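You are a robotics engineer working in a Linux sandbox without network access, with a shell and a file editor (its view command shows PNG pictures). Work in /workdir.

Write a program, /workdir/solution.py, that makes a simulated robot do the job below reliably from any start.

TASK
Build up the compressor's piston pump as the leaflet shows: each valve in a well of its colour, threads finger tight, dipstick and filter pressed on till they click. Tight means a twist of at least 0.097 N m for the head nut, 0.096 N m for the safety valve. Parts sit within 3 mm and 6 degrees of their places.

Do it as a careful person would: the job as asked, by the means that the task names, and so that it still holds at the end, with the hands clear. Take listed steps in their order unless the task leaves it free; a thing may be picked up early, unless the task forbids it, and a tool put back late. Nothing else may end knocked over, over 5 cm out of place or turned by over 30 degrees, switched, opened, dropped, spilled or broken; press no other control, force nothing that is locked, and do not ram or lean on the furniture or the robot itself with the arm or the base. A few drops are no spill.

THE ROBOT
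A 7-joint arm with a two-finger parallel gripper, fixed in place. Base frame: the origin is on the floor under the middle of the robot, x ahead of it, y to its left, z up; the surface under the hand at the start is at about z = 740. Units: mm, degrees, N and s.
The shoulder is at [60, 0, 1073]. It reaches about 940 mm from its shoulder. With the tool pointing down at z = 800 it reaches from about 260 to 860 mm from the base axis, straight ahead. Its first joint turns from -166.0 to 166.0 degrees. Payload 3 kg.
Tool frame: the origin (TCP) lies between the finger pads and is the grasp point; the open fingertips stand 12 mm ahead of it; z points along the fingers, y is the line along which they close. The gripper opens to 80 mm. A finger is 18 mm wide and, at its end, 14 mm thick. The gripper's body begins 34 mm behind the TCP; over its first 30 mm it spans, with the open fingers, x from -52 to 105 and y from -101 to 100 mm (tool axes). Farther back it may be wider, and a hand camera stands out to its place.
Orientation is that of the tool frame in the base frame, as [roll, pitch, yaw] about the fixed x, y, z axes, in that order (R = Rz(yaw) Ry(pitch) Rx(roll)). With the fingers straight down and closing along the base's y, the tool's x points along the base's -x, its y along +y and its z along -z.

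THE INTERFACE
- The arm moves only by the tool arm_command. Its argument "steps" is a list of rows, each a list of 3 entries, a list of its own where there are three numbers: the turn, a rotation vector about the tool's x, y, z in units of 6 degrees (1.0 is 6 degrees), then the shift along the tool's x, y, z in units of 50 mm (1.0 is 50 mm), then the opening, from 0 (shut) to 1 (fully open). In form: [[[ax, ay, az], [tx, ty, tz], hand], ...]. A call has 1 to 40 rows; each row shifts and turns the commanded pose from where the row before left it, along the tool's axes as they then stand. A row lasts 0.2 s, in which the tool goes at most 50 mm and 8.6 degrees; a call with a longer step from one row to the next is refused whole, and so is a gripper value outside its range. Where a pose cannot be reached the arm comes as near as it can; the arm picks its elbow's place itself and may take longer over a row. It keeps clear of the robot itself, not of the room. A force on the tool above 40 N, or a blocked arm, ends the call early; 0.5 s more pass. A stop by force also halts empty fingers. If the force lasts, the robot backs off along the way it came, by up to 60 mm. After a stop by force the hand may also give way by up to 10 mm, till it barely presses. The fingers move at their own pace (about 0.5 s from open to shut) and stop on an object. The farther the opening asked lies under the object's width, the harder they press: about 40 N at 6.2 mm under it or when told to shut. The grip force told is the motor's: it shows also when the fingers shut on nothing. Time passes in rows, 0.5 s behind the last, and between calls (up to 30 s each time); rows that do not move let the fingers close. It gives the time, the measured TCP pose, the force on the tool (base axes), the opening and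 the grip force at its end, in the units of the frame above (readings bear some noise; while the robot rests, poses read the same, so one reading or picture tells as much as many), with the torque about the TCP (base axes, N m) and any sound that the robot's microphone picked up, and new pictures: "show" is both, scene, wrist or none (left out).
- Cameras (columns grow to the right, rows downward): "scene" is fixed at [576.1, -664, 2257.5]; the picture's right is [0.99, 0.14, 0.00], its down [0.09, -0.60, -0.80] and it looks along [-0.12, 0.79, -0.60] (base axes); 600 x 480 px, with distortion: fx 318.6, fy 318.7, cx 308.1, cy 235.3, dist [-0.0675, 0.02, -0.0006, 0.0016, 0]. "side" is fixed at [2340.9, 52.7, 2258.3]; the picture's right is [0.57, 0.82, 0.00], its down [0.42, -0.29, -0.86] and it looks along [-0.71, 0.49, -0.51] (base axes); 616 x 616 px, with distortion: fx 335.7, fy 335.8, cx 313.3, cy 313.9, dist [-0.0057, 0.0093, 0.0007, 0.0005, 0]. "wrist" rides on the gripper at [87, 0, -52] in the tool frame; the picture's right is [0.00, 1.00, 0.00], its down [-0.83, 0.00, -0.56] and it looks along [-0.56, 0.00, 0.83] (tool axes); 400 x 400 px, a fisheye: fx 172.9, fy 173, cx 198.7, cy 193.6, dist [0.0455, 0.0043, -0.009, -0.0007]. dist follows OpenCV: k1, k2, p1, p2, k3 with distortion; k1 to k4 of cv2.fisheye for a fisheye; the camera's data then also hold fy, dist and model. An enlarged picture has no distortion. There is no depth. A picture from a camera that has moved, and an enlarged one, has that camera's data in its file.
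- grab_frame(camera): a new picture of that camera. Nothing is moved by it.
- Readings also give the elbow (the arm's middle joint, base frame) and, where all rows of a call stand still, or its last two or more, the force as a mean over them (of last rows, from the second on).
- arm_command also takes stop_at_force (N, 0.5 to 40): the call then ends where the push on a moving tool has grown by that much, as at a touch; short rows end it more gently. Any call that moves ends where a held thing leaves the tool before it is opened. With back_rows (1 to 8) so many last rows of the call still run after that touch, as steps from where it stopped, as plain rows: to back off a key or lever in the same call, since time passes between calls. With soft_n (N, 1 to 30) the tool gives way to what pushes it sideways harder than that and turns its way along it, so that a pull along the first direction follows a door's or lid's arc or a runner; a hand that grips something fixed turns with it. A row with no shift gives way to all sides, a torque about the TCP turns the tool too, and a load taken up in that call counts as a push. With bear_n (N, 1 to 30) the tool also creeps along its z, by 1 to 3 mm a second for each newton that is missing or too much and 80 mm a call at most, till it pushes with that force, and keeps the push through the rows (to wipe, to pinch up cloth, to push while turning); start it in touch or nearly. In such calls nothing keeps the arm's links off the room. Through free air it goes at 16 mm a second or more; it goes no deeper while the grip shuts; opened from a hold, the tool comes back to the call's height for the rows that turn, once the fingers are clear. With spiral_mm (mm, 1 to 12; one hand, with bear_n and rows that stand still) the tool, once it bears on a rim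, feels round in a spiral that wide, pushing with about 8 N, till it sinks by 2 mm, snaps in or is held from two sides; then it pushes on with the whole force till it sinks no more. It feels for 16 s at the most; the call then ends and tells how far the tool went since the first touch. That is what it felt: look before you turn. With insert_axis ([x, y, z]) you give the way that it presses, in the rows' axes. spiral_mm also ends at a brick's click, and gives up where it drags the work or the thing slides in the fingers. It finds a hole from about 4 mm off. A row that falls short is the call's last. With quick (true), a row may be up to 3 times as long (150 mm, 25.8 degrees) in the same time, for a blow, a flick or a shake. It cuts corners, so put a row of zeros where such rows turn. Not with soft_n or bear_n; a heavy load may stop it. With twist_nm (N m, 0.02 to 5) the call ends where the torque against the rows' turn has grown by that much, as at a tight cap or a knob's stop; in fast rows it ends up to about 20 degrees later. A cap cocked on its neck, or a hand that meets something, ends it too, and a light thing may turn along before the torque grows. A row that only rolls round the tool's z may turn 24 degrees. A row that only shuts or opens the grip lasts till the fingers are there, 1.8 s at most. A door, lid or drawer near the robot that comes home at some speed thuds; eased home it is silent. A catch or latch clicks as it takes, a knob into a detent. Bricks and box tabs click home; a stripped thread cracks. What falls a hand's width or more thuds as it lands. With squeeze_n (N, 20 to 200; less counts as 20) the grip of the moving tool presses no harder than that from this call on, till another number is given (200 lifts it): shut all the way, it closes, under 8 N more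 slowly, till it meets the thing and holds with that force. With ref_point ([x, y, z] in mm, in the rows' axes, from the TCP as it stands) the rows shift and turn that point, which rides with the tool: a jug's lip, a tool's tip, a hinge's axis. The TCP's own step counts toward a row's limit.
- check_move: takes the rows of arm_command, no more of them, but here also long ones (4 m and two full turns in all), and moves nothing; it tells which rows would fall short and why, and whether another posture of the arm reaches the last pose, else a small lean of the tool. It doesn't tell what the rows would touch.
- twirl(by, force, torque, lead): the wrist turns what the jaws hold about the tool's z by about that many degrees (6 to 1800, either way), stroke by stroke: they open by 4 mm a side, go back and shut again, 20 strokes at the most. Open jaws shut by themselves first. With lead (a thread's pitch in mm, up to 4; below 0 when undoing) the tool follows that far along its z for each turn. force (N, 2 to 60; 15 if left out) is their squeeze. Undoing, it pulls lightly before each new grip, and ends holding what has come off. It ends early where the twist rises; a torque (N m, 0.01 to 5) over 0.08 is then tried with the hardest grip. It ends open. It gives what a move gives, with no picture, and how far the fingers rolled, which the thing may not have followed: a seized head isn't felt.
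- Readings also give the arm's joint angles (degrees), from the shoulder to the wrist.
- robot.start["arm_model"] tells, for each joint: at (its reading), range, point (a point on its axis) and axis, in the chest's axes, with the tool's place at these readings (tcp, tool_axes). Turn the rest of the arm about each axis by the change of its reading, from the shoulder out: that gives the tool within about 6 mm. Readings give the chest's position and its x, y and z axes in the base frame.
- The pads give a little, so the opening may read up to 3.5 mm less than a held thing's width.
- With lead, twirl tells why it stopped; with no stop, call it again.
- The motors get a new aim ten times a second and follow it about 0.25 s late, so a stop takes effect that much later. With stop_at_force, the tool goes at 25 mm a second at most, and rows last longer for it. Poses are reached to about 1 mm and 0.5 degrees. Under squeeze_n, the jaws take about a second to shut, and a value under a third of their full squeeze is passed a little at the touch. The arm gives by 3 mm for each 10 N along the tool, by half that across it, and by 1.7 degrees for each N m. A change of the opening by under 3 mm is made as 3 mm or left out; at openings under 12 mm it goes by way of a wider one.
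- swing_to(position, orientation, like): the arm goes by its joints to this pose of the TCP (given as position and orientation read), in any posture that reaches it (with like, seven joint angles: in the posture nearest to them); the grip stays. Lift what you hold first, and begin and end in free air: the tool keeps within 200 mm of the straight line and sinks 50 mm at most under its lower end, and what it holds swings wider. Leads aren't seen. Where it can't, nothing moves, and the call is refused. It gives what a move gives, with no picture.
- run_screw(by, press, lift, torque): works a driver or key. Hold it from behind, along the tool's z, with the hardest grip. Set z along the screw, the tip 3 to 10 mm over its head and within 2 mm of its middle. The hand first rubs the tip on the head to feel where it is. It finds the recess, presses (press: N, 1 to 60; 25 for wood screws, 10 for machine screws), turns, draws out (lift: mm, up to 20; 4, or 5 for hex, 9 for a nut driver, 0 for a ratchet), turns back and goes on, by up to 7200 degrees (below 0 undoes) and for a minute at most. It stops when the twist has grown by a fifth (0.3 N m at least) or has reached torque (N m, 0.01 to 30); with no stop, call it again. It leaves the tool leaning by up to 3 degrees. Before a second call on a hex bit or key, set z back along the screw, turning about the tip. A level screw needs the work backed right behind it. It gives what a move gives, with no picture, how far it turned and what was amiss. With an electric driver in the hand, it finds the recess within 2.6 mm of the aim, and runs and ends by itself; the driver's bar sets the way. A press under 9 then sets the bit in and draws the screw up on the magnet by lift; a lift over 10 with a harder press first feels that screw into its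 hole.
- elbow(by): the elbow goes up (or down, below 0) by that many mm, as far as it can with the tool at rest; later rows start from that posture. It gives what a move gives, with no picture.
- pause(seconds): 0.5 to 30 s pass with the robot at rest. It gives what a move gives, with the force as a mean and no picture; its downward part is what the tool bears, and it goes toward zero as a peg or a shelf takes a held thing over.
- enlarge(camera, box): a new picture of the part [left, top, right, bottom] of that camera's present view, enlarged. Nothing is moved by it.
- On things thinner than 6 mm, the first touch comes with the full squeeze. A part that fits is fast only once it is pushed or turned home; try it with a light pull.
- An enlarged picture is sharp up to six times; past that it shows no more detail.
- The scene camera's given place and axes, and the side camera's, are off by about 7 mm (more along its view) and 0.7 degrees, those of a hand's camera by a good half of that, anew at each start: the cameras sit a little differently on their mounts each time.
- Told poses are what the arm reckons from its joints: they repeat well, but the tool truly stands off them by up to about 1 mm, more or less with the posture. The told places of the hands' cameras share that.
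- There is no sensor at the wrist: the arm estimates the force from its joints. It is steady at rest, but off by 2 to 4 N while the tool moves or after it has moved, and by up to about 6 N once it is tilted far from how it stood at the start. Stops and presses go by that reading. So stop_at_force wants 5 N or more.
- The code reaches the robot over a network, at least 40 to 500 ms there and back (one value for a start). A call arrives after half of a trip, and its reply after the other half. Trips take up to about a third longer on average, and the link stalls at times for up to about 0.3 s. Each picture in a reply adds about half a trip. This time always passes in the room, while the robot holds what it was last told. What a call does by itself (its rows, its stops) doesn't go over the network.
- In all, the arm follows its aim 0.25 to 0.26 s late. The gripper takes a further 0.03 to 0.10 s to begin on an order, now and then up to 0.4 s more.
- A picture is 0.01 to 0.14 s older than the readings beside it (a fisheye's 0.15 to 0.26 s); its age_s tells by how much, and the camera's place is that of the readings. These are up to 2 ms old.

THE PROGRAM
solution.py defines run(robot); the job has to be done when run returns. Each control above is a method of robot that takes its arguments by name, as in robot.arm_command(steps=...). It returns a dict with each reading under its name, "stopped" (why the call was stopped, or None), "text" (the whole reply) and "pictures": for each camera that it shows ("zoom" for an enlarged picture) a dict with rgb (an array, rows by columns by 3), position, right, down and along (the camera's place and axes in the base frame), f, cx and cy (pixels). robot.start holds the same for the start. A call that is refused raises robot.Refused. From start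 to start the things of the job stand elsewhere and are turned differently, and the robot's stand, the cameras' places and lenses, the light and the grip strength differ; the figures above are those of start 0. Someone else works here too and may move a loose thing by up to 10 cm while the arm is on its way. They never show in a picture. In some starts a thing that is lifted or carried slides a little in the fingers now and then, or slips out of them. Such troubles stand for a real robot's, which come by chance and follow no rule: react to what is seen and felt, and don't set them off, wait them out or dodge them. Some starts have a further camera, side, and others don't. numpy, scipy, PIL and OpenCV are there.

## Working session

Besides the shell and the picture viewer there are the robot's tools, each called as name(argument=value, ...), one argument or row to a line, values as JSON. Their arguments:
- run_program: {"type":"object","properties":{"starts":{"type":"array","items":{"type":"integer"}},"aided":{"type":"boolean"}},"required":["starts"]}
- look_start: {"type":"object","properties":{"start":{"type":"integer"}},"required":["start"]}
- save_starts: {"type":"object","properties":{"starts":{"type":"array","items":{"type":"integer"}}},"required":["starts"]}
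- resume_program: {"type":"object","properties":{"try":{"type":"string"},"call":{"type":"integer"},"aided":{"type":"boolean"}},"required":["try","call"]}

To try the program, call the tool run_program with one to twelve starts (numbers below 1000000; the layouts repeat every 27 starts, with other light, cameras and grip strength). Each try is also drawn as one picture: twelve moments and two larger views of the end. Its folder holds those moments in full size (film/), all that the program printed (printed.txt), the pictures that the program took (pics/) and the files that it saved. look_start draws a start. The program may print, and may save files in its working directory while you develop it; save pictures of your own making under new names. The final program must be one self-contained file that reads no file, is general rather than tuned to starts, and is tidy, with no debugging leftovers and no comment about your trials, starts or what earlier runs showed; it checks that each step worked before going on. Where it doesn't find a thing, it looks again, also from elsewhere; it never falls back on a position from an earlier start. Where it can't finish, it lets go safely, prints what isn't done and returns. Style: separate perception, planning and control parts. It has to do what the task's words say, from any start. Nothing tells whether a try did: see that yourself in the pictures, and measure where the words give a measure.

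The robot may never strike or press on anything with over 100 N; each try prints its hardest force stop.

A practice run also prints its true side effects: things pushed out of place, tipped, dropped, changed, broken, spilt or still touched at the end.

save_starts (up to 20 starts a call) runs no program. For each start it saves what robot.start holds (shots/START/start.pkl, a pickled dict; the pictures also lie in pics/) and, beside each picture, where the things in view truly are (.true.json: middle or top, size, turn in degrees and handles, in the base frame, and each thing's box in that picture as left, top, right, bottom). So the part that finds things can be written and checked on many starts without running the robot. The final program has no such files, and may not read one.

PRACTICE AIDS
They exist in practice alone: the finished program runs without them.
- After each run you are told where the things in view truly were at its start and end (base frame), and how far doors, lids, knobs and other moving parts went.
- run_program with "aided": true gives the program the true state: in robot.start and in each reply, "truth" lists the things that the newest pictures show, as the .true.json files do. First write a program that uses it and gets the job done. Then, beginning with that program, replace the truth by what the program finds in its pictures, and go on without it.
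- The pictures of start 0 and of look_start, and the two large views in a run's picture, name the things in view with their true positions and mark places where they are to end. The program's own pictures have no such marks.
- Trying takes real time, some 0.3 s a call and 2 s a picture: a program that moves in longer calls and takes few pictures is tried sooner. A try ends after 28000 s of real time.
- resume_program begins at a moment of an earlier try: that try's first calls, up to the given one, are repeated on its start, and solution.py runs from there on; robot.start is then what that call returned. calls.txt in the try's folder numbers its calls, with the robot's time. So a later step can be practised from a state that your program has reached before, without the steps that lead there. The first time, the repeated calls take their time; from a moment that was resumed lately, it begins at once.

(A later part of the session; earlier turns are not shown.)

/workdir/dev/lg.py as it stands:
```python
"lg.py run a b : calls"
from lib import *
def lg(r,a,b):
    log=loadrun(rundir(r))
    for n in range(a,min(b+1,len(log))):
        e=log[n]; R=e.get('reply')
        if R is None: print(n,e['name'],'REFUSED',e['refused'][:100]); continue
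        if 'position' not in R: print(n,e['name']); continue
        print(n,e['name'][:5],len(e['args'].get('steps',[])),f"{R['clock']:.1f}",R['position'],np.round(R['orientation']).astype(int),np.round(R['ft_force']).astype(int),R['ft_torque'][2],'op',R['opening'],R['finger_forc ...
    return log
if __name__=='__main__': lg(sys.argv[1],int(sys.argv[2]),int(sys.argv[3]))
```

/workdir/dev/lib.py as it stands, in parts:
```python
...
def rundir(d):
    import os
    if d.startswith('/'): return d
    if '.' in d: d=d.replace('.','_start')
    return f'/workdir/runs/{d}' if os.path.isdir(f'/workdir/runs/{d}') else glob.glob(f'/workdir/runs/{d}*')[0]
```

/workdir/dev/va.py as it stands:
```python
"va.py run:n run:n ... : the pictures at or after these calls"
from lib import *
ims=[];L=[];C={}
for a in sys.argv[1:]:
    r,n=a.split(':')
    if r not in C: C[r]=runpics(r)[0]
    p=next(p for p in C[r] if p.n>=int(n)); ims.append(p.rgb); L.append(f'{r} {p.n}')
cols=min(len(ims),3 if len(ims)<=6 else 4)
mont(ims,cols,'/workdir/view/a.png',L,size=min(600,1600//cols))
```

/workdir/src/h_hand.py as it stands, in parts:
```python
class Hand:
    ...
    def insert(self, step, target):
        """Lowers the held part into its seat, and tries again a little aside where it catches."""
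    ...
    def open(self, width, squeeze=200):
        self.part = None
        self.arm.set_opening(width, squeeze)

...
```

```bash
cd /workdir; python dev/lg.py 045.32 491 496 | cut -c1-200; python - <<'E'
import sys; sys.path.insert(0,'/workdir/dev')
from lib import *
log=pickle.load(open(rundir('045.32')+'/log.pkl','rb')); print(log[495]['args']['steps'][:3])
E
grep "INJECT\|!!\|lost at\|searched\|MOVE\|direct" runs/045_start39/diag.txt | tail -14 | cut -c1-150; echo; grep "INJECT\|!!\|lost at\|searched\|MOVE\|direct" runs/045_start45/diag.txt | tail -16 | cut -c1-150; grep "stray" runs/045_start45/diag.txt | awk -F'[][ ]' '$2>690' | cut -c1-110 | head -20; grep "stray" runs/045_start32/diag.txt | awk -F'[][ ]' '$2>638' | cut -c1-110 | head -30
```

```text
491 arm_c 4 945.6 [584.4, 231.4, 917.7] [179   0 -15] [ 2  0 -1] -0.03 op 12.5 32.0  
492 enlarge
493 arm_c 7 948.4 [584.3, 231.7, 912.0] [179   0 -14] [2 0 0] -0.01 op 12.5 31.9  stopped in row 7: the force on the tool changed by
494 enlarge
495 arm_command REFUSED row 1 steps farther than a row can; nothing moved
496 arm_c 3 950.8 [584.5, 231.4, 911.9] [179   0 -14] [ 6 -1  0] -0.09 op 18.2 0.0  
[[[-0.02908845166124643, -0.06980540820059555, 3.332475382966394], [0.012779837178010336, -0.05538873960573843, 0.006953383326761372], 0.0], [[-0.02908845166124646, -0.06980540820059557, 3.332475382966395], [0.012779837178008506, -0.05538873960573767, 0.006953383326761371], 0.0], [[-0.029088451661246444, -0.06980540820059554, 3.332475382966393], [0.012779837178007443, -0.05538873960573743, 0.006953383326763643], 0.0]]
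[277 489s] VALVE PLATE direct r 702 lean 0 [ 0.  0. 14.] w 56 roll 0 skew 0 rake 0 floor 1.5 cpu 0
[296 527s] BLUE VALVE direct r 416 lean 0 [ 0.   0.  19.5] w 17 roll 0 skew 0 rake 0 floor 1.5 cpu 1
[305 543s] INJECT blue valve row 1 height 88
[305 543s]    !! carry Lost('injected')
[306 544s]    lost at [304. 356. 828.] pump frame [  64. -133.  -25.]
[321 568s] searched; lacks [] cpu 11
[321 568s] BLUE VALVE direct r 381 lean 0 [ 0.   0.  19.5] w 17 roll 0 skew 0 rake 0 floor 1.5 cpu 1
[330 590s]    !! carry Lost('it slipped out of the fingers')
[331 592s]    lost at [349. 392. 878.] pump frame [ 70. -76.  25.]
[707 1385s] searched; lacks [] cpu 305
[707 1385s] BLUE VALVE MOVE r 467 lean 84 [0. 0. 8.] w 19 roll 0 skew 0 rake 14 floor 1.5 cpu 1
[720 1421s]    lost at [615. 213. 753.] pump frame [ 385.  -14. -100.]
[736 1448s] searched; lacks [] cpu 13
[736 1448s]    !! run Unfinished('too many calls')

[258 518s]    lost at [417. 448. 902.] pump frame [-21.  11.  49.]
[487 1094s] searched; lacks [] cpu 191
[487 1094s]    !! fit Missing('the hand cannot get at it')
[487 1094s]    lost at [381. 540. 740.] pump frame [-111.   51. -113.]
[537 1241s] searched; lacks [] cpu 60
[537 1241s] BLUE VALVE direct r 555 lean 0 [ 0.   0.  19.5] w 17 roll 0 skew 0 rake 0 floor 1.5 cpu 1
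[557 1280s] RED VALVE direct r 605 lean 0 [ 0.   0.  19.5] w 17 roll 0 skew 0 rake 0 floor 1.5 cpu 1
[566 1307s] INJECT red valve row 38 height 191
[566 1307s]    !! carry Lost('injected')
[567 1309s]    lost at [428. 403. 931.] pump frame [ 19. -13.  79.]
[889 2120s] searched; lacks [] cpu 296
[889 2120s] RED VALVE direct r 403 lean 0 [ 0.   0.  19.5] w 17 roll 0 skew 0 rake 0 floor 1.5 cpu 1
[941 2213s]    !! insert Trouble('it does not go into its seat')
[946 2230s] RED VALVE direct r 695 lean 0 [ 0.   0.  19.5] w 17 roll 0 skew 0 rake 0 floor 1.5 cpu 0
[998 2317s]    !! insert Trouble('it does not go into its seat')
[1003 2335s]    !! run Unfinished('too many calls')
[694 1602s]   stray red valve 0.11 [405.8 486.  750.4] tilt 101 ('true', [419.0, 447.0, 864.0], 0)
[701 1626s]   stray red valve 0.36 [307.9 467.4 739.8] tilt 169 ('true', [305.0, 321.0, 747.0], 0)
[707 1636s]   stray red valve 0.14 [ 767.9 -153.2  750.4] tilt 101 ('true', [430.0, 401.0, 867.0], 28)
[708 1636s]   stray red valve 0.13 [860.1 -54.3 747.5] tilt 180 ('true', [430.0, 401.0, 867.0], 28)
[709 1636s]   stray red valve 0.13 [860.3 -54.2 747.5] tilt 180 ('true', [430.0, 401.0, 867.0], 28)
[710 1636s]   stray red valve 0.13 [337.7 152.  750.4] tilt 101 ('true', [305.0, 321.0, 747.0], 0)
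[717 1666s]   stray red valve 0.41 [486.8 336.9 739.8] tilt 18 ('true', [430.0, 401.0, 867.0], 28)
[721 1677s]   stray red valve 0.12 [1171.8  265.   747.5] tilt 180 ('true', [448.0, 419.0, 864.0], 0)
[722 1677s]   stray red valve 0.13 [1171.3  265.2  747.5] tilt 180 ('true', [448.0, 419.0, 864.0], 0)
[723 1677s]   stray red valve 0.07 [1086.7  180.2  747.5] tilt 180 ('true', [448.0, 419.0, 864.0], 0)
[725 1677s]   stray red valve 0.07 [1138.   232.   747.5] tilt 180 ('true', [448.0, 419.0, 864.0], 0)
[726 1677s]   stray red valve 0.07 [1107.8  350.5  750.4] tilt 101 ('true', [448.0, 419.0, 864.0], 0)
[727 1677s]   stray red valve 0.09 [1079.8  380.9  750.4] tilt 101 ('true', [448.0, 419.0, 864.0], 0)
[728 1677s]   stray red valve 0.07 [1104.8  351.8  747.5] tilt 180 ('true', [448.0, 419.0, 864.0], 0)
[744 1732s]   stray red valve 0.16 [179.2 516.3 742.6] tilt 112 ('true', [305.0, 321.0, 747.0], 0)
[752 1756s]   stray red valve 0.14 [180.7 515.4 742.7] tilt 112 ('true', [305.0, 321.0, 747.0], 0)
[760 1780s]   stray red valve 0.29 [379.5 538.3 736.5] tilt 102 ('true', [419.0, 447.0, 864.0], 0)
[767 1793s]   stray red valve 0.13 [ 74.7 983.1 747.5] tilt 180 ('true', [419.0, 447.0, 864.0], 0)
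[768 1793s]   stray red valve 0.06 [  1.9 910.6 747.5] tilt 180 ('true', [419.0, 447.0, 864.0], 0)
[769 1793s]   stray red valve 0.06 [  1.9 910.4 747.5] tilt 180 ('true', [419.0, 447.0, 864.0], 0)
[650 1327s]   stray head nut 0.28 [591.5 228.4 899.2] tilt 0 ('true', [592.0, 230.0, 896.0], 0)
[661 1349s]   stray head nut 0.27 [591.6 228.2 899.2] tilt 0 ('true', [592.0, 230.0, 896.0], 0)
[683 1392s]   stray head nut 0.00 [506.5 314.7 745.2] tilt 0 ('true', [495.0, 296.0, 809.0], 0)
[764 1537s]   stray head nut 0.00 [720.3 -33.7 745.2] tilt 0 ('true', [528.0, 74.0, 745.0], 0)
[771 1552s]   stray head nut 0.50 [528.   73.3 745.2] tilt 0 ('true', [528.0, 74.0, 745.0], 0)
[784 1579s]   stray head nut 0.26 [591.7 228.3 899.2] tilt 0 ('true', [592.0, 230.0, 896.0], 0)
[795 1601s]   stray head nut 0.27 [591.8 228.4 899.2] tilt 0 ('true', [592.0, 230.0, 896.0], 0)
```

```bash
cd /workdir; cat src/d_spot.py; grep "stray\|seen\|doubt" runs/045_start45/diag.txt | awk -F'[][ ]' '($2>258 && $2<300) || ($2>567 && $2<610)' | cut -c1-110 | head -50;  grep "stray\|seen\|doubt" runs/045_start39/diag.txt | awk -F'[][ ]' '($2>331 && $2<400)' | cut -c1-110 | head -30
```

```text
def tones_of(colours):
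    """How pink, how warm and how bright colours are, with the camera's soft highlights undone."""
    red, green, blue = np.moveaxis(np.log(0.03 - np.log(1 - np.float32(colours) / 290)), -1, 0)
    return np.stack([(red + blue) / 2 - green, (red - blue) / 2, (red + green + blue) / 3], -1)


def bench_colour(pictures):
    colours = np.vstack([picture.smooth[::4, ::4].reshape(-1, 3) for picture in pictures])
    pinkness = tones_of(colours)[:, 0]
    return np.median(colours[pinkness < np.percentile(pinkness, 10) + 0.06], axis=0)


def power(table):
    return np.einsum("hnc,hnc->h", table, table) / table.shape[1]


class View:
    """A picture in tones, taken against the bench as it is lit round each place."""

    WEIGHTS = np.float32([2.0, 1.0, 0.4])

    def __init__(self, picture, bench, level):
        self.picture = picture
        size = picture.rgb.shape[1::-1]
        small = cv2.resize(picture.smooth, None, fx=0.25, fy=0.25, interpolation=cv2.INTER_AREA)
        grid = np.mgrid[2:size[1]:4, 2:size[0]:4][::-1].transpose(1, 2, 0)
        clear = ~picture.hand.hides(picture.on_level(grid.reshape(-1, 2), 0), picture.camera.p)
        clear = np.float32(clear.reshape(grid.shape[:2]))
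        off = np.abs(tones_of(small) - tones_of(bench))
        is_bench = (clear * (off[..., 0] < 0.1) * (off[..., 1] < 0.3))[..., None]
        share = cv2.GaussianBlur(is_bench, (0, 0), 6)[..., None]
        filling = (cv2.GaussianBlur(small * is_bench, (0, 0), 6) + 0.02 * bench) / (share + 0.02)
        width = 2 * int(min(15 * picture.focal / (picture.camera.p[2] - level), 49)) + 1
        light = cv2.medianBlur(np.uint8(np.where(is_bench, small, filling)), width)
        self.clear = np.float32(cv2.resize(clear, size) > 0.9)
        self.tones = ((tones_of(picture.smooth) - cv2.resize(tones_of(light), size))
                      * self.WEIGHTS * self.clear[..., None])
        self.bare = self.clear * (np.linalg.norm(self.tones * (1, 1, 0.4), axis=2) < 0.2).astype(np.float32)

    def at(self, image, points):
        """One of this view's images at a table of points; zero where they are out of view."""
        pixels = self.picture.project(points).astype(np.float32)
        return cv2.remap(image, pixels[..., 0], pixels[..., 1], cv2.INTER_LINEAR)

    def likeness(self, look, positions, axes, stride=1):
        """How well a look fits, up to 1, with its frame at each of these positions and axes."""
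        wanted = np.float32([PAINTS[paint] for paint in look.paints[::stride]]) * self.WEIGHTS
        points, around = (positions[:, None] + points[::stride] @ axes.transpose(0, 2, 1)
                          for points in (look.points, look.around))
        seen, beside = self.at(self.tones, points), self.at(self.tones, around)
        strength = (wanted ** 2).sum() / len(wanted)
        shared = np.einsum("hnc,nc->h", seen, wanted) / len(wanted)
        clutter = (np.maximum(beside @ unit(wanted[0]), 0) ** 2).mean(1) + 0.1 * power(beside)
        clutter += strength * (1 - self.at(self.clear, around).mean(1))
        cosine = shared / np.sqrt(strength * (power(seen) + clutter) + 1e-9)
        return cosine * np.interp(shared / strength, (0, 0.5, 1.8, 4), (0, 1, 1, 0))

    def match(self, look, places, level, stride=1):
        """The likeness of a look at each of these places: rows of x, y and yaw."""
        positions = np.c_[places[:, :2], np.full(len(places), level)]
        return self.likeness(look, positions, turn(np.outer(places[:, 2], Z)), stride)

    def spot(self, look, level, count=3, wanted=None):
        """Where a look shows at this level: likenesses and poses. Places may be limited by a test."""
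        rng, tone = np.random.default_rng(0), PAINTS[look.paints[0]] * self.WEIGHTS
        along = self.tones @ unit(tone)
        pixels = np.argwhere((along > 0.35 * np.linalg.norm(tone))
                             & (along > 0.75 * np.linalg.norm(self.tones, axis=2)))[:, ::-1]
        anchors = self.picture.on_level(pixels, level + look.points[0, 2])
        cell = np.clip(look.size / 15, 1.3, 6)
        anchors = anchors[np.unique(np.round(anchors[:, :2] / cell) @ (1, 1e5), return_index=True)[1]]
        if wanted:
            anchors = anchors[wanted(anchors)]
        yaws = np.arange(0, look.period if look.period > 60 else 1, np.clip(1200 / look.size, 3, 20))
        anchors = rng.permutation(anchors)[:30000 // len(yaws)]
        places = np.vstack([np.c_[(anchors - turn(yaw * Z) @ look.points[0])[:, :2],
                                  np.full(len(anchors), yaw)] for yaw in yaws])
        if not len(places):
            return []
        rough = self.match(look, places, level, stride=1 + len(look.points) // 20)
        places = places[np.argsort(-rough)[:1000]]
        scores, found = self.match(look, places, level), []
        while len(found) < count and scores.max() > 0.35:
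            best = places[np.argmax(scores)]
            scores[np.hypot(*(places - best)[:, :2].T) < max(look.size / 2, 10)] = 0
            for spread in (1.0, 0.5, 0.25):
                steps = rng.normal(0, spread, (120, 3)) * (cell, cell, 500 / look.size * (len(yaws) > 1))
                near = self.match(look, best + steps, level)
                best = best + steps[np.argsort(near)[-8:]].mean(0)
            found.append((near.max(), Pose.level((*best[:2], level), best[2]) @ look.resting))
        return sorted(found, key=lambda item: -item[0])


def likeness_in(views, look, pose):
    """How well a thing with this pose has this look in these views."""
    frame = pose @ look.resting.inverse()
    return np.mean([view.likeness(look, frame.p[None], frame.R[None])[0] for view in views])


def settle(views, look, pose):
    """The pose near this one, lifted and tilted as need be, in which a look fits all views best."""
    rng, frame = np.random.default_rng(0), pose @ look.resting.inverse()
    spread = np.array([5, 5, 8, 12, 12, 12])
    mean, scatter = np.zeros(6), np.diag(spread ** 2)
    for _ in range(8):
        steps = rng.multivariate_normal(mean, scatter, 300)
        scores = sum(view.likeness(look, frame.p + steps[:, :3], turn(steps[:, 3:]) @ frame.R)
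                     for view in views) - 0.01 * ((steps / spread) ** 2).sum(1)
        best = steps[np.argsort(scores)[-30:]]
        mean, scatter = best.mean(0), 1.5 * np.cov(best.T)
    return Pose(frame.p + mean[:3], turn(mean[3:]) @ frame.R) @ look.resting
[263 525s]   doubt blue valve 0.77 0.20 [348. 453. 868.]
[264 525s]   seen blue valve 0.76 0.55 [411. 429. 868.]
[265 525s]   seen blue valve 0.76 0.63 [461. 414. 871.]
[266 525s]   doubt blue valve 0.76 0.31 [419. 458. 871.]
[267 525s]   seen blue valve 0.73 0.57 [428. 446. 871.]
[268 525s]   seen blue valve 0.73 0.63 [450. 407. 871.]
[269 525s]   doubt blue valve 0.72 0.21 [393. 500. 868.]
[270 525s]   doubt blue valve 0.71 0.29 [418. 445. 868.]
[271 525s]   doubt blue valve 0.70 0.22 [390. 468. 868.]
[272 525s]   seen blue valve 0.70 0.63 [436. 438. 868.]
[273 525s]   doubt blue valve 0.80 0.31 [454. 418. 911.]
[274 525s]   doubt blue valve 0.80 0.22 [416. 455. 911.]
[275 525s]   doubt blue valve 0.76 0.20 [445. 409. 911.]
[276 525s]   doubt blue valve 0.75 0.23 [414. 429. 908.]
[277 525s]   doubt blue valve 0.69 0.23 [420. 444. 908.]
[278 525s]   doubt blue valve 0.69 0.22 [363. 448. 908.]
[279 525s]   doubt blue valve 0.68 0.21 [435. 434. 908.]
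[280 525s]   doubt blue valve 0.68 0.25 [401. 447. 908.]
[281 525s]   doubt blue valve 0.67 0.25 [388. 434. 908.]
[284 571s]   seen blue valve 0.78 0.66 [412. 429. 868.]
[285 571s]   doubt blue valve 0.76 0.23 [350. 453. 868.]
[286 571s]   seen blue valve 0.74 0.68 [460. 417. 871.]
[287 571s]   doubt blue valve 0.73 0.30 [418. 459. 871.]
[288 571s]   seen blue valve 0.72 0.69 [464. 408. 871.]
[289 571s]   doubt blue valve 0.70 0.20 [391. 468. 868.]
[290 571s]   doubt blue valve 0.70 0.24 [395. 498. 868.]
[291 571s]   seen blue valve 0.68 0.66 [438. 439. 868.]
[292 571s]   doubt blue valve 0.80 0.26 [455. 417. 911.]
[293 571s]   doubt blue valve 0.78 0.22 [417. 455. 911.]
[294 571s]   doubt blue valve 0.77 0.21 [415. 428. 908.]
[295 571s]   doubt blue valve 0.75 0.24 [446. 408. 911.]
[296 571s]   doubt blue valve 0.71 0.24 [367. 446. 908.]
[297 571s]   doubt blue valve 0.69 0.32 [393. 453. 908.]
[298 571s]   doubt blue valve 0.68 0.24 [437. 437. 908.]
[299 571s]   doubt blue valve 0.67 0.22 [402. 447. 908.]
[572 1315s]   doubt red valve 0.91 0.18 [490. 384. 871.]
[573 1315s]   doubt red valve 0.90 0.21 [464. 359. 871.]
[574 1315s]   doubt red valve 0.88 0.33 [432. 404. 868.]
[575 1315s]   doubt red valve 0.86 0.26 [478. 419. 871.]
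[576 1315s]   doubt red valve 0.77 0.18 [348. 454. 868.]
[577 1315s]   doubt red valve 0.71 0.22 [393. 500. 868.]
[578 1315s]   doubt red valve 0.70 0.16 [390. 468. 868.]
[579 1315s]   doubt red valve 0.69 0.33 [430. 431. 868.]
[580 1315s]   doubt red valve 0.89 0.22 [480. 390. 911.]
[581 1315s]   doubt red valve 0.89 0.26 [458. 369. 911.]
[582 1315s]   doubt red valve 0.87 0.29 [440. 403. 911.]
[583 1315s]   doubt red valve 0.87 0.29 [432. 395. 911.]
[584 1315s]   doubt red valve 0.82 0.32 [431. 408. 908.]
[585 1315s]   doubt red valve 0.77 0.22 [403. 438. 908.]
[586 1315s]   doubt red valve 0.69 0.18 [363. 448. 908.]
[336 597s]   seen blue valve 0.90 0.51 [337. 366. 750.]
[337 597s]   doubt blue valve 0.75 0.35 [375. 396. 747.]
[338 597s]   doubt blue valve 0.75 0.34 [238. 532. 750.]
[339 597s]   doubt blue valve 0.75 0.35 [396. 383. 750.]
[342 607s]   seen blue valve 0.89 0.62 [339. 367. 750.]
[343 607s]   doubt blue valve 0.76 0.35 [378. 396. 747.]
[344 607s]   doubt blue valve 0.75 0.33 [240. 533. 750.]
[345 607s]   doubt blue valve 0.74 0.29 [397. 380. 750.]
[352 626s]   stray blue valve 0.24 [394.1 377.9 741.1] tilt 173 ('true', [338.0, 366.0, 750.0], 101)
[360 643s]   stray blue valve 0.24 [238.1 534.4 750.4] tilt 101 ('true', [229.0, 396.0, 747.0], 0)
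[364 652s]   doubt blue valve 0.77 0.22 [280. 524. 868.]
[365 652s]   doubt blue valve 0.75 0.28 [351. 525. 871.]
[366 652s]   doubt blue valve 0.74 0.28 [385. 491. 871.]
[367 652s]   doubt blue valve 0.73 0.28 [375. 488. 868.]
[368 652s]   doubt blue valve 0.73 0.24 [378. 498. 871.]
[369 652s]   doubt blue valve 0.73 0.28 [348. 515. 868.]
[370 652s]   doubt blue valve 0.73 0.24 [358. 517. 871.]
[371 652s]   doubt blue valve 0.71 0.30 [361. 501. 868.]
[372 652s]   doubt blue valve 0.70 0.20 [326. 569. 868.]
[373 652s]   doubt blue valve 0.70 0.18 [320. 538. 868.]
[374 652s]   doubt blue valve 0.70 0.27 [382. 481. 868.]
[375 652s]   doubt blue valve 0.68 0.27 [341. 522. 868.]
[376 652s]   doubt blue valve 0.79 0.23 [347. 525. 911.]
[377 652s]   doubt blue valve 0.78 0.21 [385. 488. 911.]
[378 652s]   doubt blue valve 0.71 0.22 [295. 517. 908.]
[379 652s]   doubt blue valve 0.71 0.21 [373. 491. 908.]
[380 652s]   doubt blue valve 0.69 0.23 [351. 514. 908.]
[381 652s]   doubt blue valve 0.69 0.24 [365. 505. 908.]
[382 652s]   doubt blue valve 0.68 0.24 [355. 495. 908.]
[383 652s]   doubt blue valve 0.68 0.17 [323. 523. 908.]
```

```bash
cd /workdir; grep "stray" runs/045_start45/diag.txt | awk -F'[][ ]' '($2>258 && $2<540 && ($7>0.25||$8>0.25||$9>0.25)) || ($2>567 && $2<690)' | cut -c1-110 | grep -v " 0\.[01]. \[" | head -40; cd dev; python va.py 045.45:266 045.45:287 045.45:574 045.45:590 045.45:593 045.45:536; sed -n 60,211p ../src/d_perception.py
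```

```text
[314 640s]   stray blue valve 0.27 [541.5 383.2 742.4] tilt 77 ('true', [448.0, 419.0, 864.0], 0)
[322 661s]   stray blue valve 0.27 [467.2 307.5 750.4] tilt 101 ('true', [448.0, 419.0, 864.0], 0)
[330 684s]   stray blue valve 0.33 [307.7 467.  740.3] tilt 165 ('true', [305.0, 321.0, 747.0], 0)
[343 715s]   stray blue valve 0.22 [537.6 386.3 743.3] tilt 98 ('true', [448.0, 419.0, 864.0], 0)
[351 737s]   stray blue valve 0.29 [307.7 467.1 740.2] tilt 167 ('true', [305.0, 321.0, 747.0], 0)
[359 759s]   stray blue valve 0.24 [380.7 541.4 743.2] tilt 113 ('true', [413.0, 428.0, 871.0], 0)
[383 814s]   stray blue valve 0.24 [464.3 308.4 736.8] tilt 17 ('true', [305.0, 321.0, 747.0], 0)
[391 837s]   stray blue valve 0.32 [307.7 467.2 739.9] tilt 167 ('true', [305.0, 321.0, 747.0], 0)
[404 869s]   stray blue valve 0.29 [381.8 540.2 739.9] tilt 166 ('true', [413.0, 428.0, 871.0], 0)
[420 917s]   stray blue valve 0.20 [537.9 381.5 739.8] tilt 175 ('true', [448.0, 419.0, 864.0], 0)
[433 949s]   stray blue valve 0.22 [468.4 306.2 750.4] tilt 101 ('true', [448.0, 419.0, 864.0], 0)
[441 973s]   stray blue valve 0.30 [307.2 466.7 740.7] tilt 168 ('true', [305.0, 321.0, 747.0], 0)
[449 994s]   stray blue valve 0.28 [438.5 335.  738.9] tilt 172 ('true', [305.0, 321.0, 747.0], 0)
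[463 1029s]   stray blue valve 0.22 [380.5 540.7 750.4] tilt 101 ('true', [413.0, 428.0, 871.0], 0)
[471 1052s]   stray blue valve 0.23 [380.1 541.3 745.3] tilt 105 ('true', [413.0, 428.0, 871.0], 0)
[487 1094s]   stray blue valve 0.56 [381.  540.  739.5] tilt 172 ('true', [413.0, 428.0, 871.0], 0)
[510 1177s]   stray blue valve 0.30 [307.1 466.4 740.6] tilt 166 ('true', [305.0, 321.0, 747.0], 0)
[537 1241s]   stray blue valve 0.57 [412.6 429.  872.6] tilt 0 ('true', [413.0, 428.0, 871.0], 0)
[596 1371s]   stray red valve 0.35 [430.4 403.2 868.3] tilt 18 ('true', [430.0, 401.0, 867.0], 28)
[612 1412s]   stray red valve 0.37 [430.3 403.1 868.5] tilt 19 ('true', [430.0, 401.0, 867.0], 28)
[639 1475s]   stray red valve 0.36 [431.1 402.4 868.6] tilt 19 ('true', [430.0, 401.0, 867.0], 28)
[666 1544s]   stray red valve 0.34 [320.4 453.7 738.5] tilt 171 ('true', [305.0, 321.0, 747.0], 0)
[684 1584s]   stray red valve 0.21 [380.7 541.2 740.7] tilt 170 ('true', [419.0, 447.0, 864.0], 0)
        self.edges = np.c_[inner @ edges[:, :3], edges[:, 3:6] @ inner.R.T, edges[:, 6]]
        self.found = np.zeros(len(edges), bool)
        self.spots = self.normals = np.zeros((len(edges), 2))
        self.reach = 0.0

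    def trace(self, placement):
        """The edges' pixels and inward normals, for a body so placed in the camera's frame."""
        pixels = self.picture.pixels(placement @ self.edges[:, :3])
        ahead = self.picture.pixels(placement @ (self.edges[:, :3] + 0.1 * self.edges[:, 3:6]))
        return pixels, unit(ahead - pixels)[:, ::-1] * (1, -1)

    def scores(self, placement, steps, slack):
        """How well the edges match, to within a slack in mm, after each of these nudges."""
        turns = placement.R @ turn(steps[:, 3:])
        edges = self.edges[::1 + len(self.edges) // 150]
        points = np.einsum("hij,nj->hni", turns, edges[:, :3]) + (placement @ steps[:, None, :3])
        pixels = self.picture.pixels(points)
        ahead = self.picture.pixels(points + np.einsum("hij,nj->hni", turns, edges[:, 3:6]))
        width = max(1.5, slack * self.picture.focal / np.median(points[..., 2]))
        across = width * unit(ahead - pixels)[..., ::-1] * (1, -1)
        step = (sample(self.picture.smooth, pixels + across)
                - sample(self.picture.smooth, pixels - across))
        strength = np.sqrt((step ** 2).mean(2)) * (step.sum(2) * edges[:, 6] >= 0)
        return (strength ** 2 / (strength ** 2 + 15 ** 2) * self.picture.contains(pixels)).mean(1)

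    def search(self, placement, reach):
        """Looks across each edge, this many mm each way, for a step in colour."""
        pixels, self.normals = self.trace(placement)
        depth = np.median((placement @ self.edges[:, :3])[:, 2])
        self.reach = float(np.clip(reach * self.picture.focal / depth, 2.5, 30))
        offsets = np.arange(-self.reach, self.reach + 0.1, 0.5)
        lines = pixels[:, None] + offsets[:, None] * self.normals[:, None]
        beside = self.normals[:, None, ::-1] * (1, -1)
        profiles = np.mean([sample(self.picture.smooth, lines + k * beside) for k in (-1, 0, 1)], 0)
        steps, offsets = profiles[:, 2:] - profiles[:, :-2], offsets[1:-1]
        strength = np.sqrt((steps ** 2).mean(2)) * (steps.sum(2) * self.edges[:, 6:] >= 0)
        before, here, after = strength[:, :-2], strength[:, 1:-1], strength[:, 2:]
        peaks = here * ((here >= before) & (here >= after))
        best = np.argmax(np.sqrt(peaks) * np.exp(-(offsets[1:-1] / self.reach) ** 2), axis=1)
        before, here, after, peak = (a[np.arange(len(best)), best]
                                     for a in (before, here, after, peaks))
        fine = np.clip((before - after) / np.minimum(before - 2 * here + after, -1e-6), -2, 2) / 4
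        self.spots = pixels + (offsets[best + 1] + fine)[:, None] * self.normals
        self.found = (peak > 2.5) & self.picture.contains(self.spots)

    def errors(self, placement):
        """How many pixels each edge lies off the step that was found for it."""
        pixels = self.picture.pixels(placement @ self.edges[:, :3])
        return ((pixels - self.spots) * self.normals).sum(1)[self.found]


def fit_edges(sights, placements, spread, reaches):
    """Finds the numbers for which placements(numbers) lays each sight's edges on its picture.

    The numbers are expected within about the spread of zero; a spread of zero fixes one.
    Returns them, and for each sight the share of its edges that then agree with the picture.
    """
    spread = np.array(spread, float)
    free, numbers = np.flatnonzero(spread), np.zeros(len(spread))
    used = [i for i, sight in enumerate(sights) if len(sight.edges) > 5]
    if not used:
        return numbers, np.zeros(len(sights))

    def errors(values):
        placed = placements(values)
        return np.concatenate([sights[i].errors(placed[i]) for i in used])

    for reach in reaches:
        placed = placements(numbers)
        for i in used:
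            sights[i].search(placed[i], reach)
        scale = np.concatenate([np.full(sights[i].found.sum(), max(0.6, sights[i].reach / 5))
                                for i in used])
        now = errors(numbers)
        slopes = np.array([errors(numbers + 0.01 * step) - now
                           for step in np.eye(len(spread))[free]]).T / 0.01
        change, prior = np.zeros(len(free)), 1 / spread[free] ** 2
        for _ in range(6):
            weighted = slopes.T / (1 + ((now + slopes @ change) / scale) ** 2) / (4 * scale) ** 2
            change = -np.linalg.solve(weighted @ slopes + np.diag(prior),
                                      weighted @ now + prior * numbers[free])
        numbers[free] += change
    agreement = np.zeros(len(sights))
    for i in used:
        off = np.abs(sights[i].errors(placements(numbers)[i]))
        agreement[i] = (off < max(1.0, sights[i].reach / 3)).sum() / len(sights[i].edges)
    return numbers, agreement


def refine(body, pictures, spread, others=(), frame=None):
    """Moves a body a little, along and about a frame's axes or its own, to match the pictures.

    Returns its pose and the share of its edges that agree.
    """
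    frame = frame or body.pose
    inner = frame.inverse() @ body.pose
    for reaches in ((3, 2, 1.2), (0.8, 0.5)):
        sights = [Sight(picture, Body(body.shape, frame @ inner), others, frame)
                  for picture in pictures]
        views = [picture.camera.inverse() @ frame for picture in pictures]
        step, agreement = fit_edges(sights, lambda s: [view.nudged(s) for view in views],
                                    spread, reaches)
        frame = frame.nudged(step)
    return frame @ inner, np.average(agreement, weights=[len(s.edges) + 1e-9 for s in sights])


def locate(body, pictures, spread, others=(), frame=None, slack=1.2):
    """Like refine, for a body that may be anywhere within the spread."""
    frame = frame or body.pose
    sights = [Sight(picture, body, others, frame) for picture in pictures]
    sights = [sight for sight in sights if len(sight.edges) > 5]
    if not sights:
        return body.pose, 0.0
    steps = np.random.default_rng(0).uniform(-1, 1, (3000, 6)) * spread
    steps[0], steps[1:500] = 0, steps[1:500] / 3
    scores = sum(sight.scores(sight.picture.camera.inverse() @ frame, steps, slack)
                 for sight in sights)
    fits = []
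    for _ in range(4):
        step = steps[np.argmax(scores)]
        scores[np.all(np.abs(steps - step) <= np.array(spread) / 4, axis=1)] = 0
        moved = frame.nudged(step)
        guess = Body(body.shape, moved @ frame.inverse() @ body.pose)
        fits.append(refine(guess, pictures, spread, others, moved))
    return max(fits, key=lambda fit: fit[1])


def rough_mount(picture):
    """Where the hand camera sits, to about a millimetre, from a picture of the fingers."""
    hand, agreement = locate(picture.hand, [picture], (9, 9, 24, 0, 0, 0), frame=picture.camera)
    return hand.inverse() @ picture.camera, agreement


def calibrate(mount, pump, finger_pictures, pump_pictures):
    """Finds how the hand camera truly sits, and the pump's pose, from pictures of both."""
    for reaches in ((3, 2, 2), (2, 1.2, 0.7, 0.5, 0.5)):
        for picture in finger_pictures + pump_pictures:
            picture.camera = picture.tool @ mount
        sights = [Sight(picture, Body(PUMP, pump)) for picture in pump_pictures]
        sights += [Sight(picture, picture.hand) for picture in finger_pictures]

        def placements(numbers):
            camera, placed = mount.nudged(numbers[:6]), pump.nudged(numbers[6:12])
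            sags = numbers[12:].reshape(-1, 3)
            return ([(picture.tool.shifted(sag) @ camera).inverse() @ placed
                     for picture, sag in zip(pump_pictures, sags)]
                    + [camera.inverse()] * len(finger_pictures))

        spread = [6, 6, 6, 1, 1, 1, 8, 8, 8, 0, 0, 4] + [0.3] * 3 * len(pump_pictures)
        numbers, agreement = fit_edges(sights, placements, spread, reaches)
        mount, pump = mount.nudged(numbers[:6]), pump.nudged(numbers[6:12])
    return mount, pump, agreement
```

View /workdir/view/a.png

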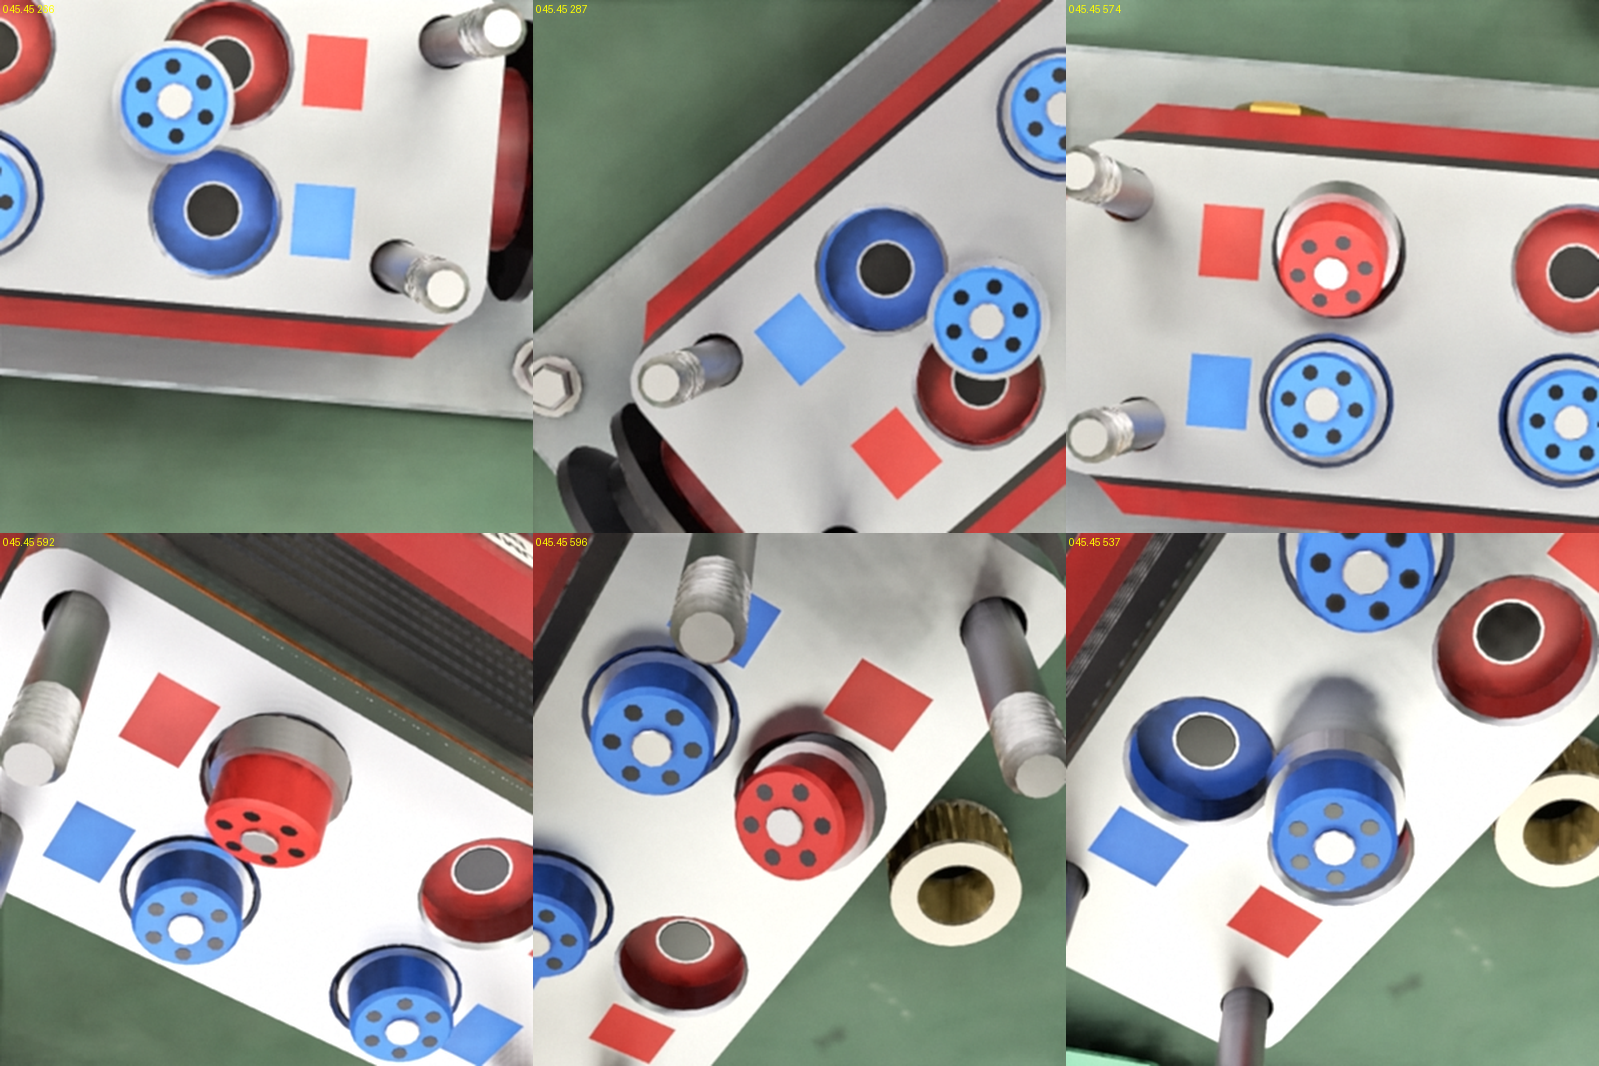

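```bash
cd /workdir/dev; ls -t *.py | head -40 | tr '\n' ' '; sed -n 56,80p lib.py | cut -c1-240; grep -l "studied" *.py
```

```text
wire.py sc.py bench.py xf.py insp.py nu.py wrapper.py vb.py xv.py n8.py n7.py n6.py n5.py nd.py xd.py stops.py t9.py rp.py plan.py n4.py n3.py t8.py mkscenes.py n2.py n1.py blk.py t6.py t7.py ins.py fast.py det2.py det.py prof.py mklay.py mkdet.py drops.py d4.py x14.py x13.py xbase.py def runpics(d,mount=None):
    "the run's enlarged pictures as Pictures, with tags"
    log=loadrun(rundir(d)); out=[]
    for n,e in enumerate(log):
        if 'pic' in e:
            q=Picture(e['reply']['pictures']['zoom'],Pose(*e['pic']['tool']),mount or Pose(*e['pic']['mount']),min(e['pic']['opening'],79.9))
            q.tags=dict(e.get('tags',[])); q.n=n; q.truth=e['reply'].get('truth'); q.file=e['reply']['pictures']['zoom']['file']; out.append(q)
    return out,log
def rundir(d):
    import os
    if d.startswith('/'): return d
    if '.' in d: d=d.replace('.','_start')
    return f'/workdir/runs/{d}' if os.path.isdir(f'/workdir/runs/{d}') else glob.glob(f'/workdir/runs/{d}*')[0]
nd.py
xd.py
xf.py
```

```bash
cd /workdir/dev; cat nd.py | cut -c1-260; cat rp.py | cut -c1-260 | head -40
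```

```text
"nut data from the drop experiment"
from lib import *
RUNS=[f'042.{s}' for s in (26,17,3,8,20,11,23,5)]
def truth_pose(t):
    return t
def collect(runs=RUNS):
    out=[]
    for r in runs:
        P,log=runpics(r); byn={p.n:p for p in P}
        wide=[p for p in P if np.allclose(log[p.n]['args']['box'],Scout.WIDE)]
        first=next(k for k,e in enumerate(log) if any(t[0]=='pumpag' for t in e.get('tags',[])))
        colour=bench_colour([p for p in wide if p.n<first])
        d=next(v for e in log for k,v in e.get('tags',[]) if k=='scene'); level=d['pump'][0][2]-DECK_HEIGHT
        def near(p,at):
            T=[t for t in p.truth or [] if t['name']=='head nut']; return min(T,key=lambda t:np.linalg.norm(t['centre']-at),default=None)
        for n,e in enumerate(log):
            for k,v in e.get('tags',[]):
                if k=='studied' and v['kind']=='head nut' and n in byn and 'confirm' not in byn[n].tags:
                    pics=[p for p in P if n-4<=p.n<=n and 'confirm' not in p.tags and not np.allclose(log[p.n]['args']['box'],Scout.WIDE)]
                    out.append(dict(run=r,n=n,what='study',pics=pics,pose=Pose(*v['pose']),fit=v['fit'],t=near(pics[-1],v['pose'][0]),colour=colour,level=level))
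                if k=='taking':
                    p=next((p for p in P if n<p.n<n+7),None)
                    if p is None or np.allclose(log[p.n]['args']['box'],Scout.WIDE): continue
                    out.append(dict(run=r,n=p.n,what='take',pics=[p],pose=Pose(*v['pose']),fit=log[p.n]['fits'][0][3],t=near(p,v['pose'][0]),colour=colour,level=level))
                    q=next((q for q in P if p.n<q.n<=p.n+5),None)
                    if q is not None and q.hand.shape.solids[0].middle[1]<20 and log[q.n].get('fits'):
                        f=log[q.n]['fits']
                        out.append(dict(run=r,n=q.n,what='held',pics=[q],pose=Pose(*f[0][1]),fit=max(x[3] for x in f),t=near(q,q.tool.p),colour=colour,level=level))
    return out
if __name__=='__main__':
    D=collect(); print(next(d['t'] for d in D if d['t'] and d['t']['tilt']>45))
    from collections import Counter
    print(Counter((d['what'],d['t'] and round(d['t']['tilt']/90)*90) for d in D))
    ims=[];L=[];seen=set()
    for d in D:
        if d['t'] and 45<d['t']['tilt']<135 and d['what']=='take':
            key=(d['run'],tuple(np.round(np.array(d['t']['centre'])/30)))
            if key in seen: continue
            seen.add(key); p=d['pics'][0]; c=p.project(np.array(d['t']['centre'])); h=int(p.focal*14/np.linalg.norm(p.camera.p-d['t']['centre']))
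            ims.append(cv2.getRectSubPix(p.rgb,(2*h,2*h),tuple(map(float,c)))); L.append(f"{d['run']}:{d['n']} {d['fit']:.2f}")
    print(len(ims)); mont(ims[:24],6,'/workdir/view/a.png',L[:24],size=300)
"replay helpers"
from lib import *
def state(r,n):
    P,log=runpics(r); sc=Scene(); KN={k.name:k for k in BENCH_KINDS}
    S=[v for e in log[:n] for k,v in e.get('tags',[]) if k=='scene'] or [v for e in log for k,v in e.get('tags',[]) if k=='scene'][:1]
    d=S[-1]; sc.pump=Body(PUMP,Pose(*d['pump'])); sc.fixtures.append(sc.pump); sc.level=sc.pump.pose.p[2]-DECK_HEIGHT
    for m,p,R in d['things']:
        if m in KN: sc.add(Thing(KN[m].shape,Pose(p,R),KN[m]))
    wide=[p for p in P if np.allclose(log[p.n]['args']['box'],Scout.WIDE)]
    first=next(k for k,e in enumerate(log) if any(t[0]=='pumpag' for t in e.get('tags',[])))
    sc.colour=bench_colour([p for p in wide if p.n<first]); return P,log,sc,wide
```

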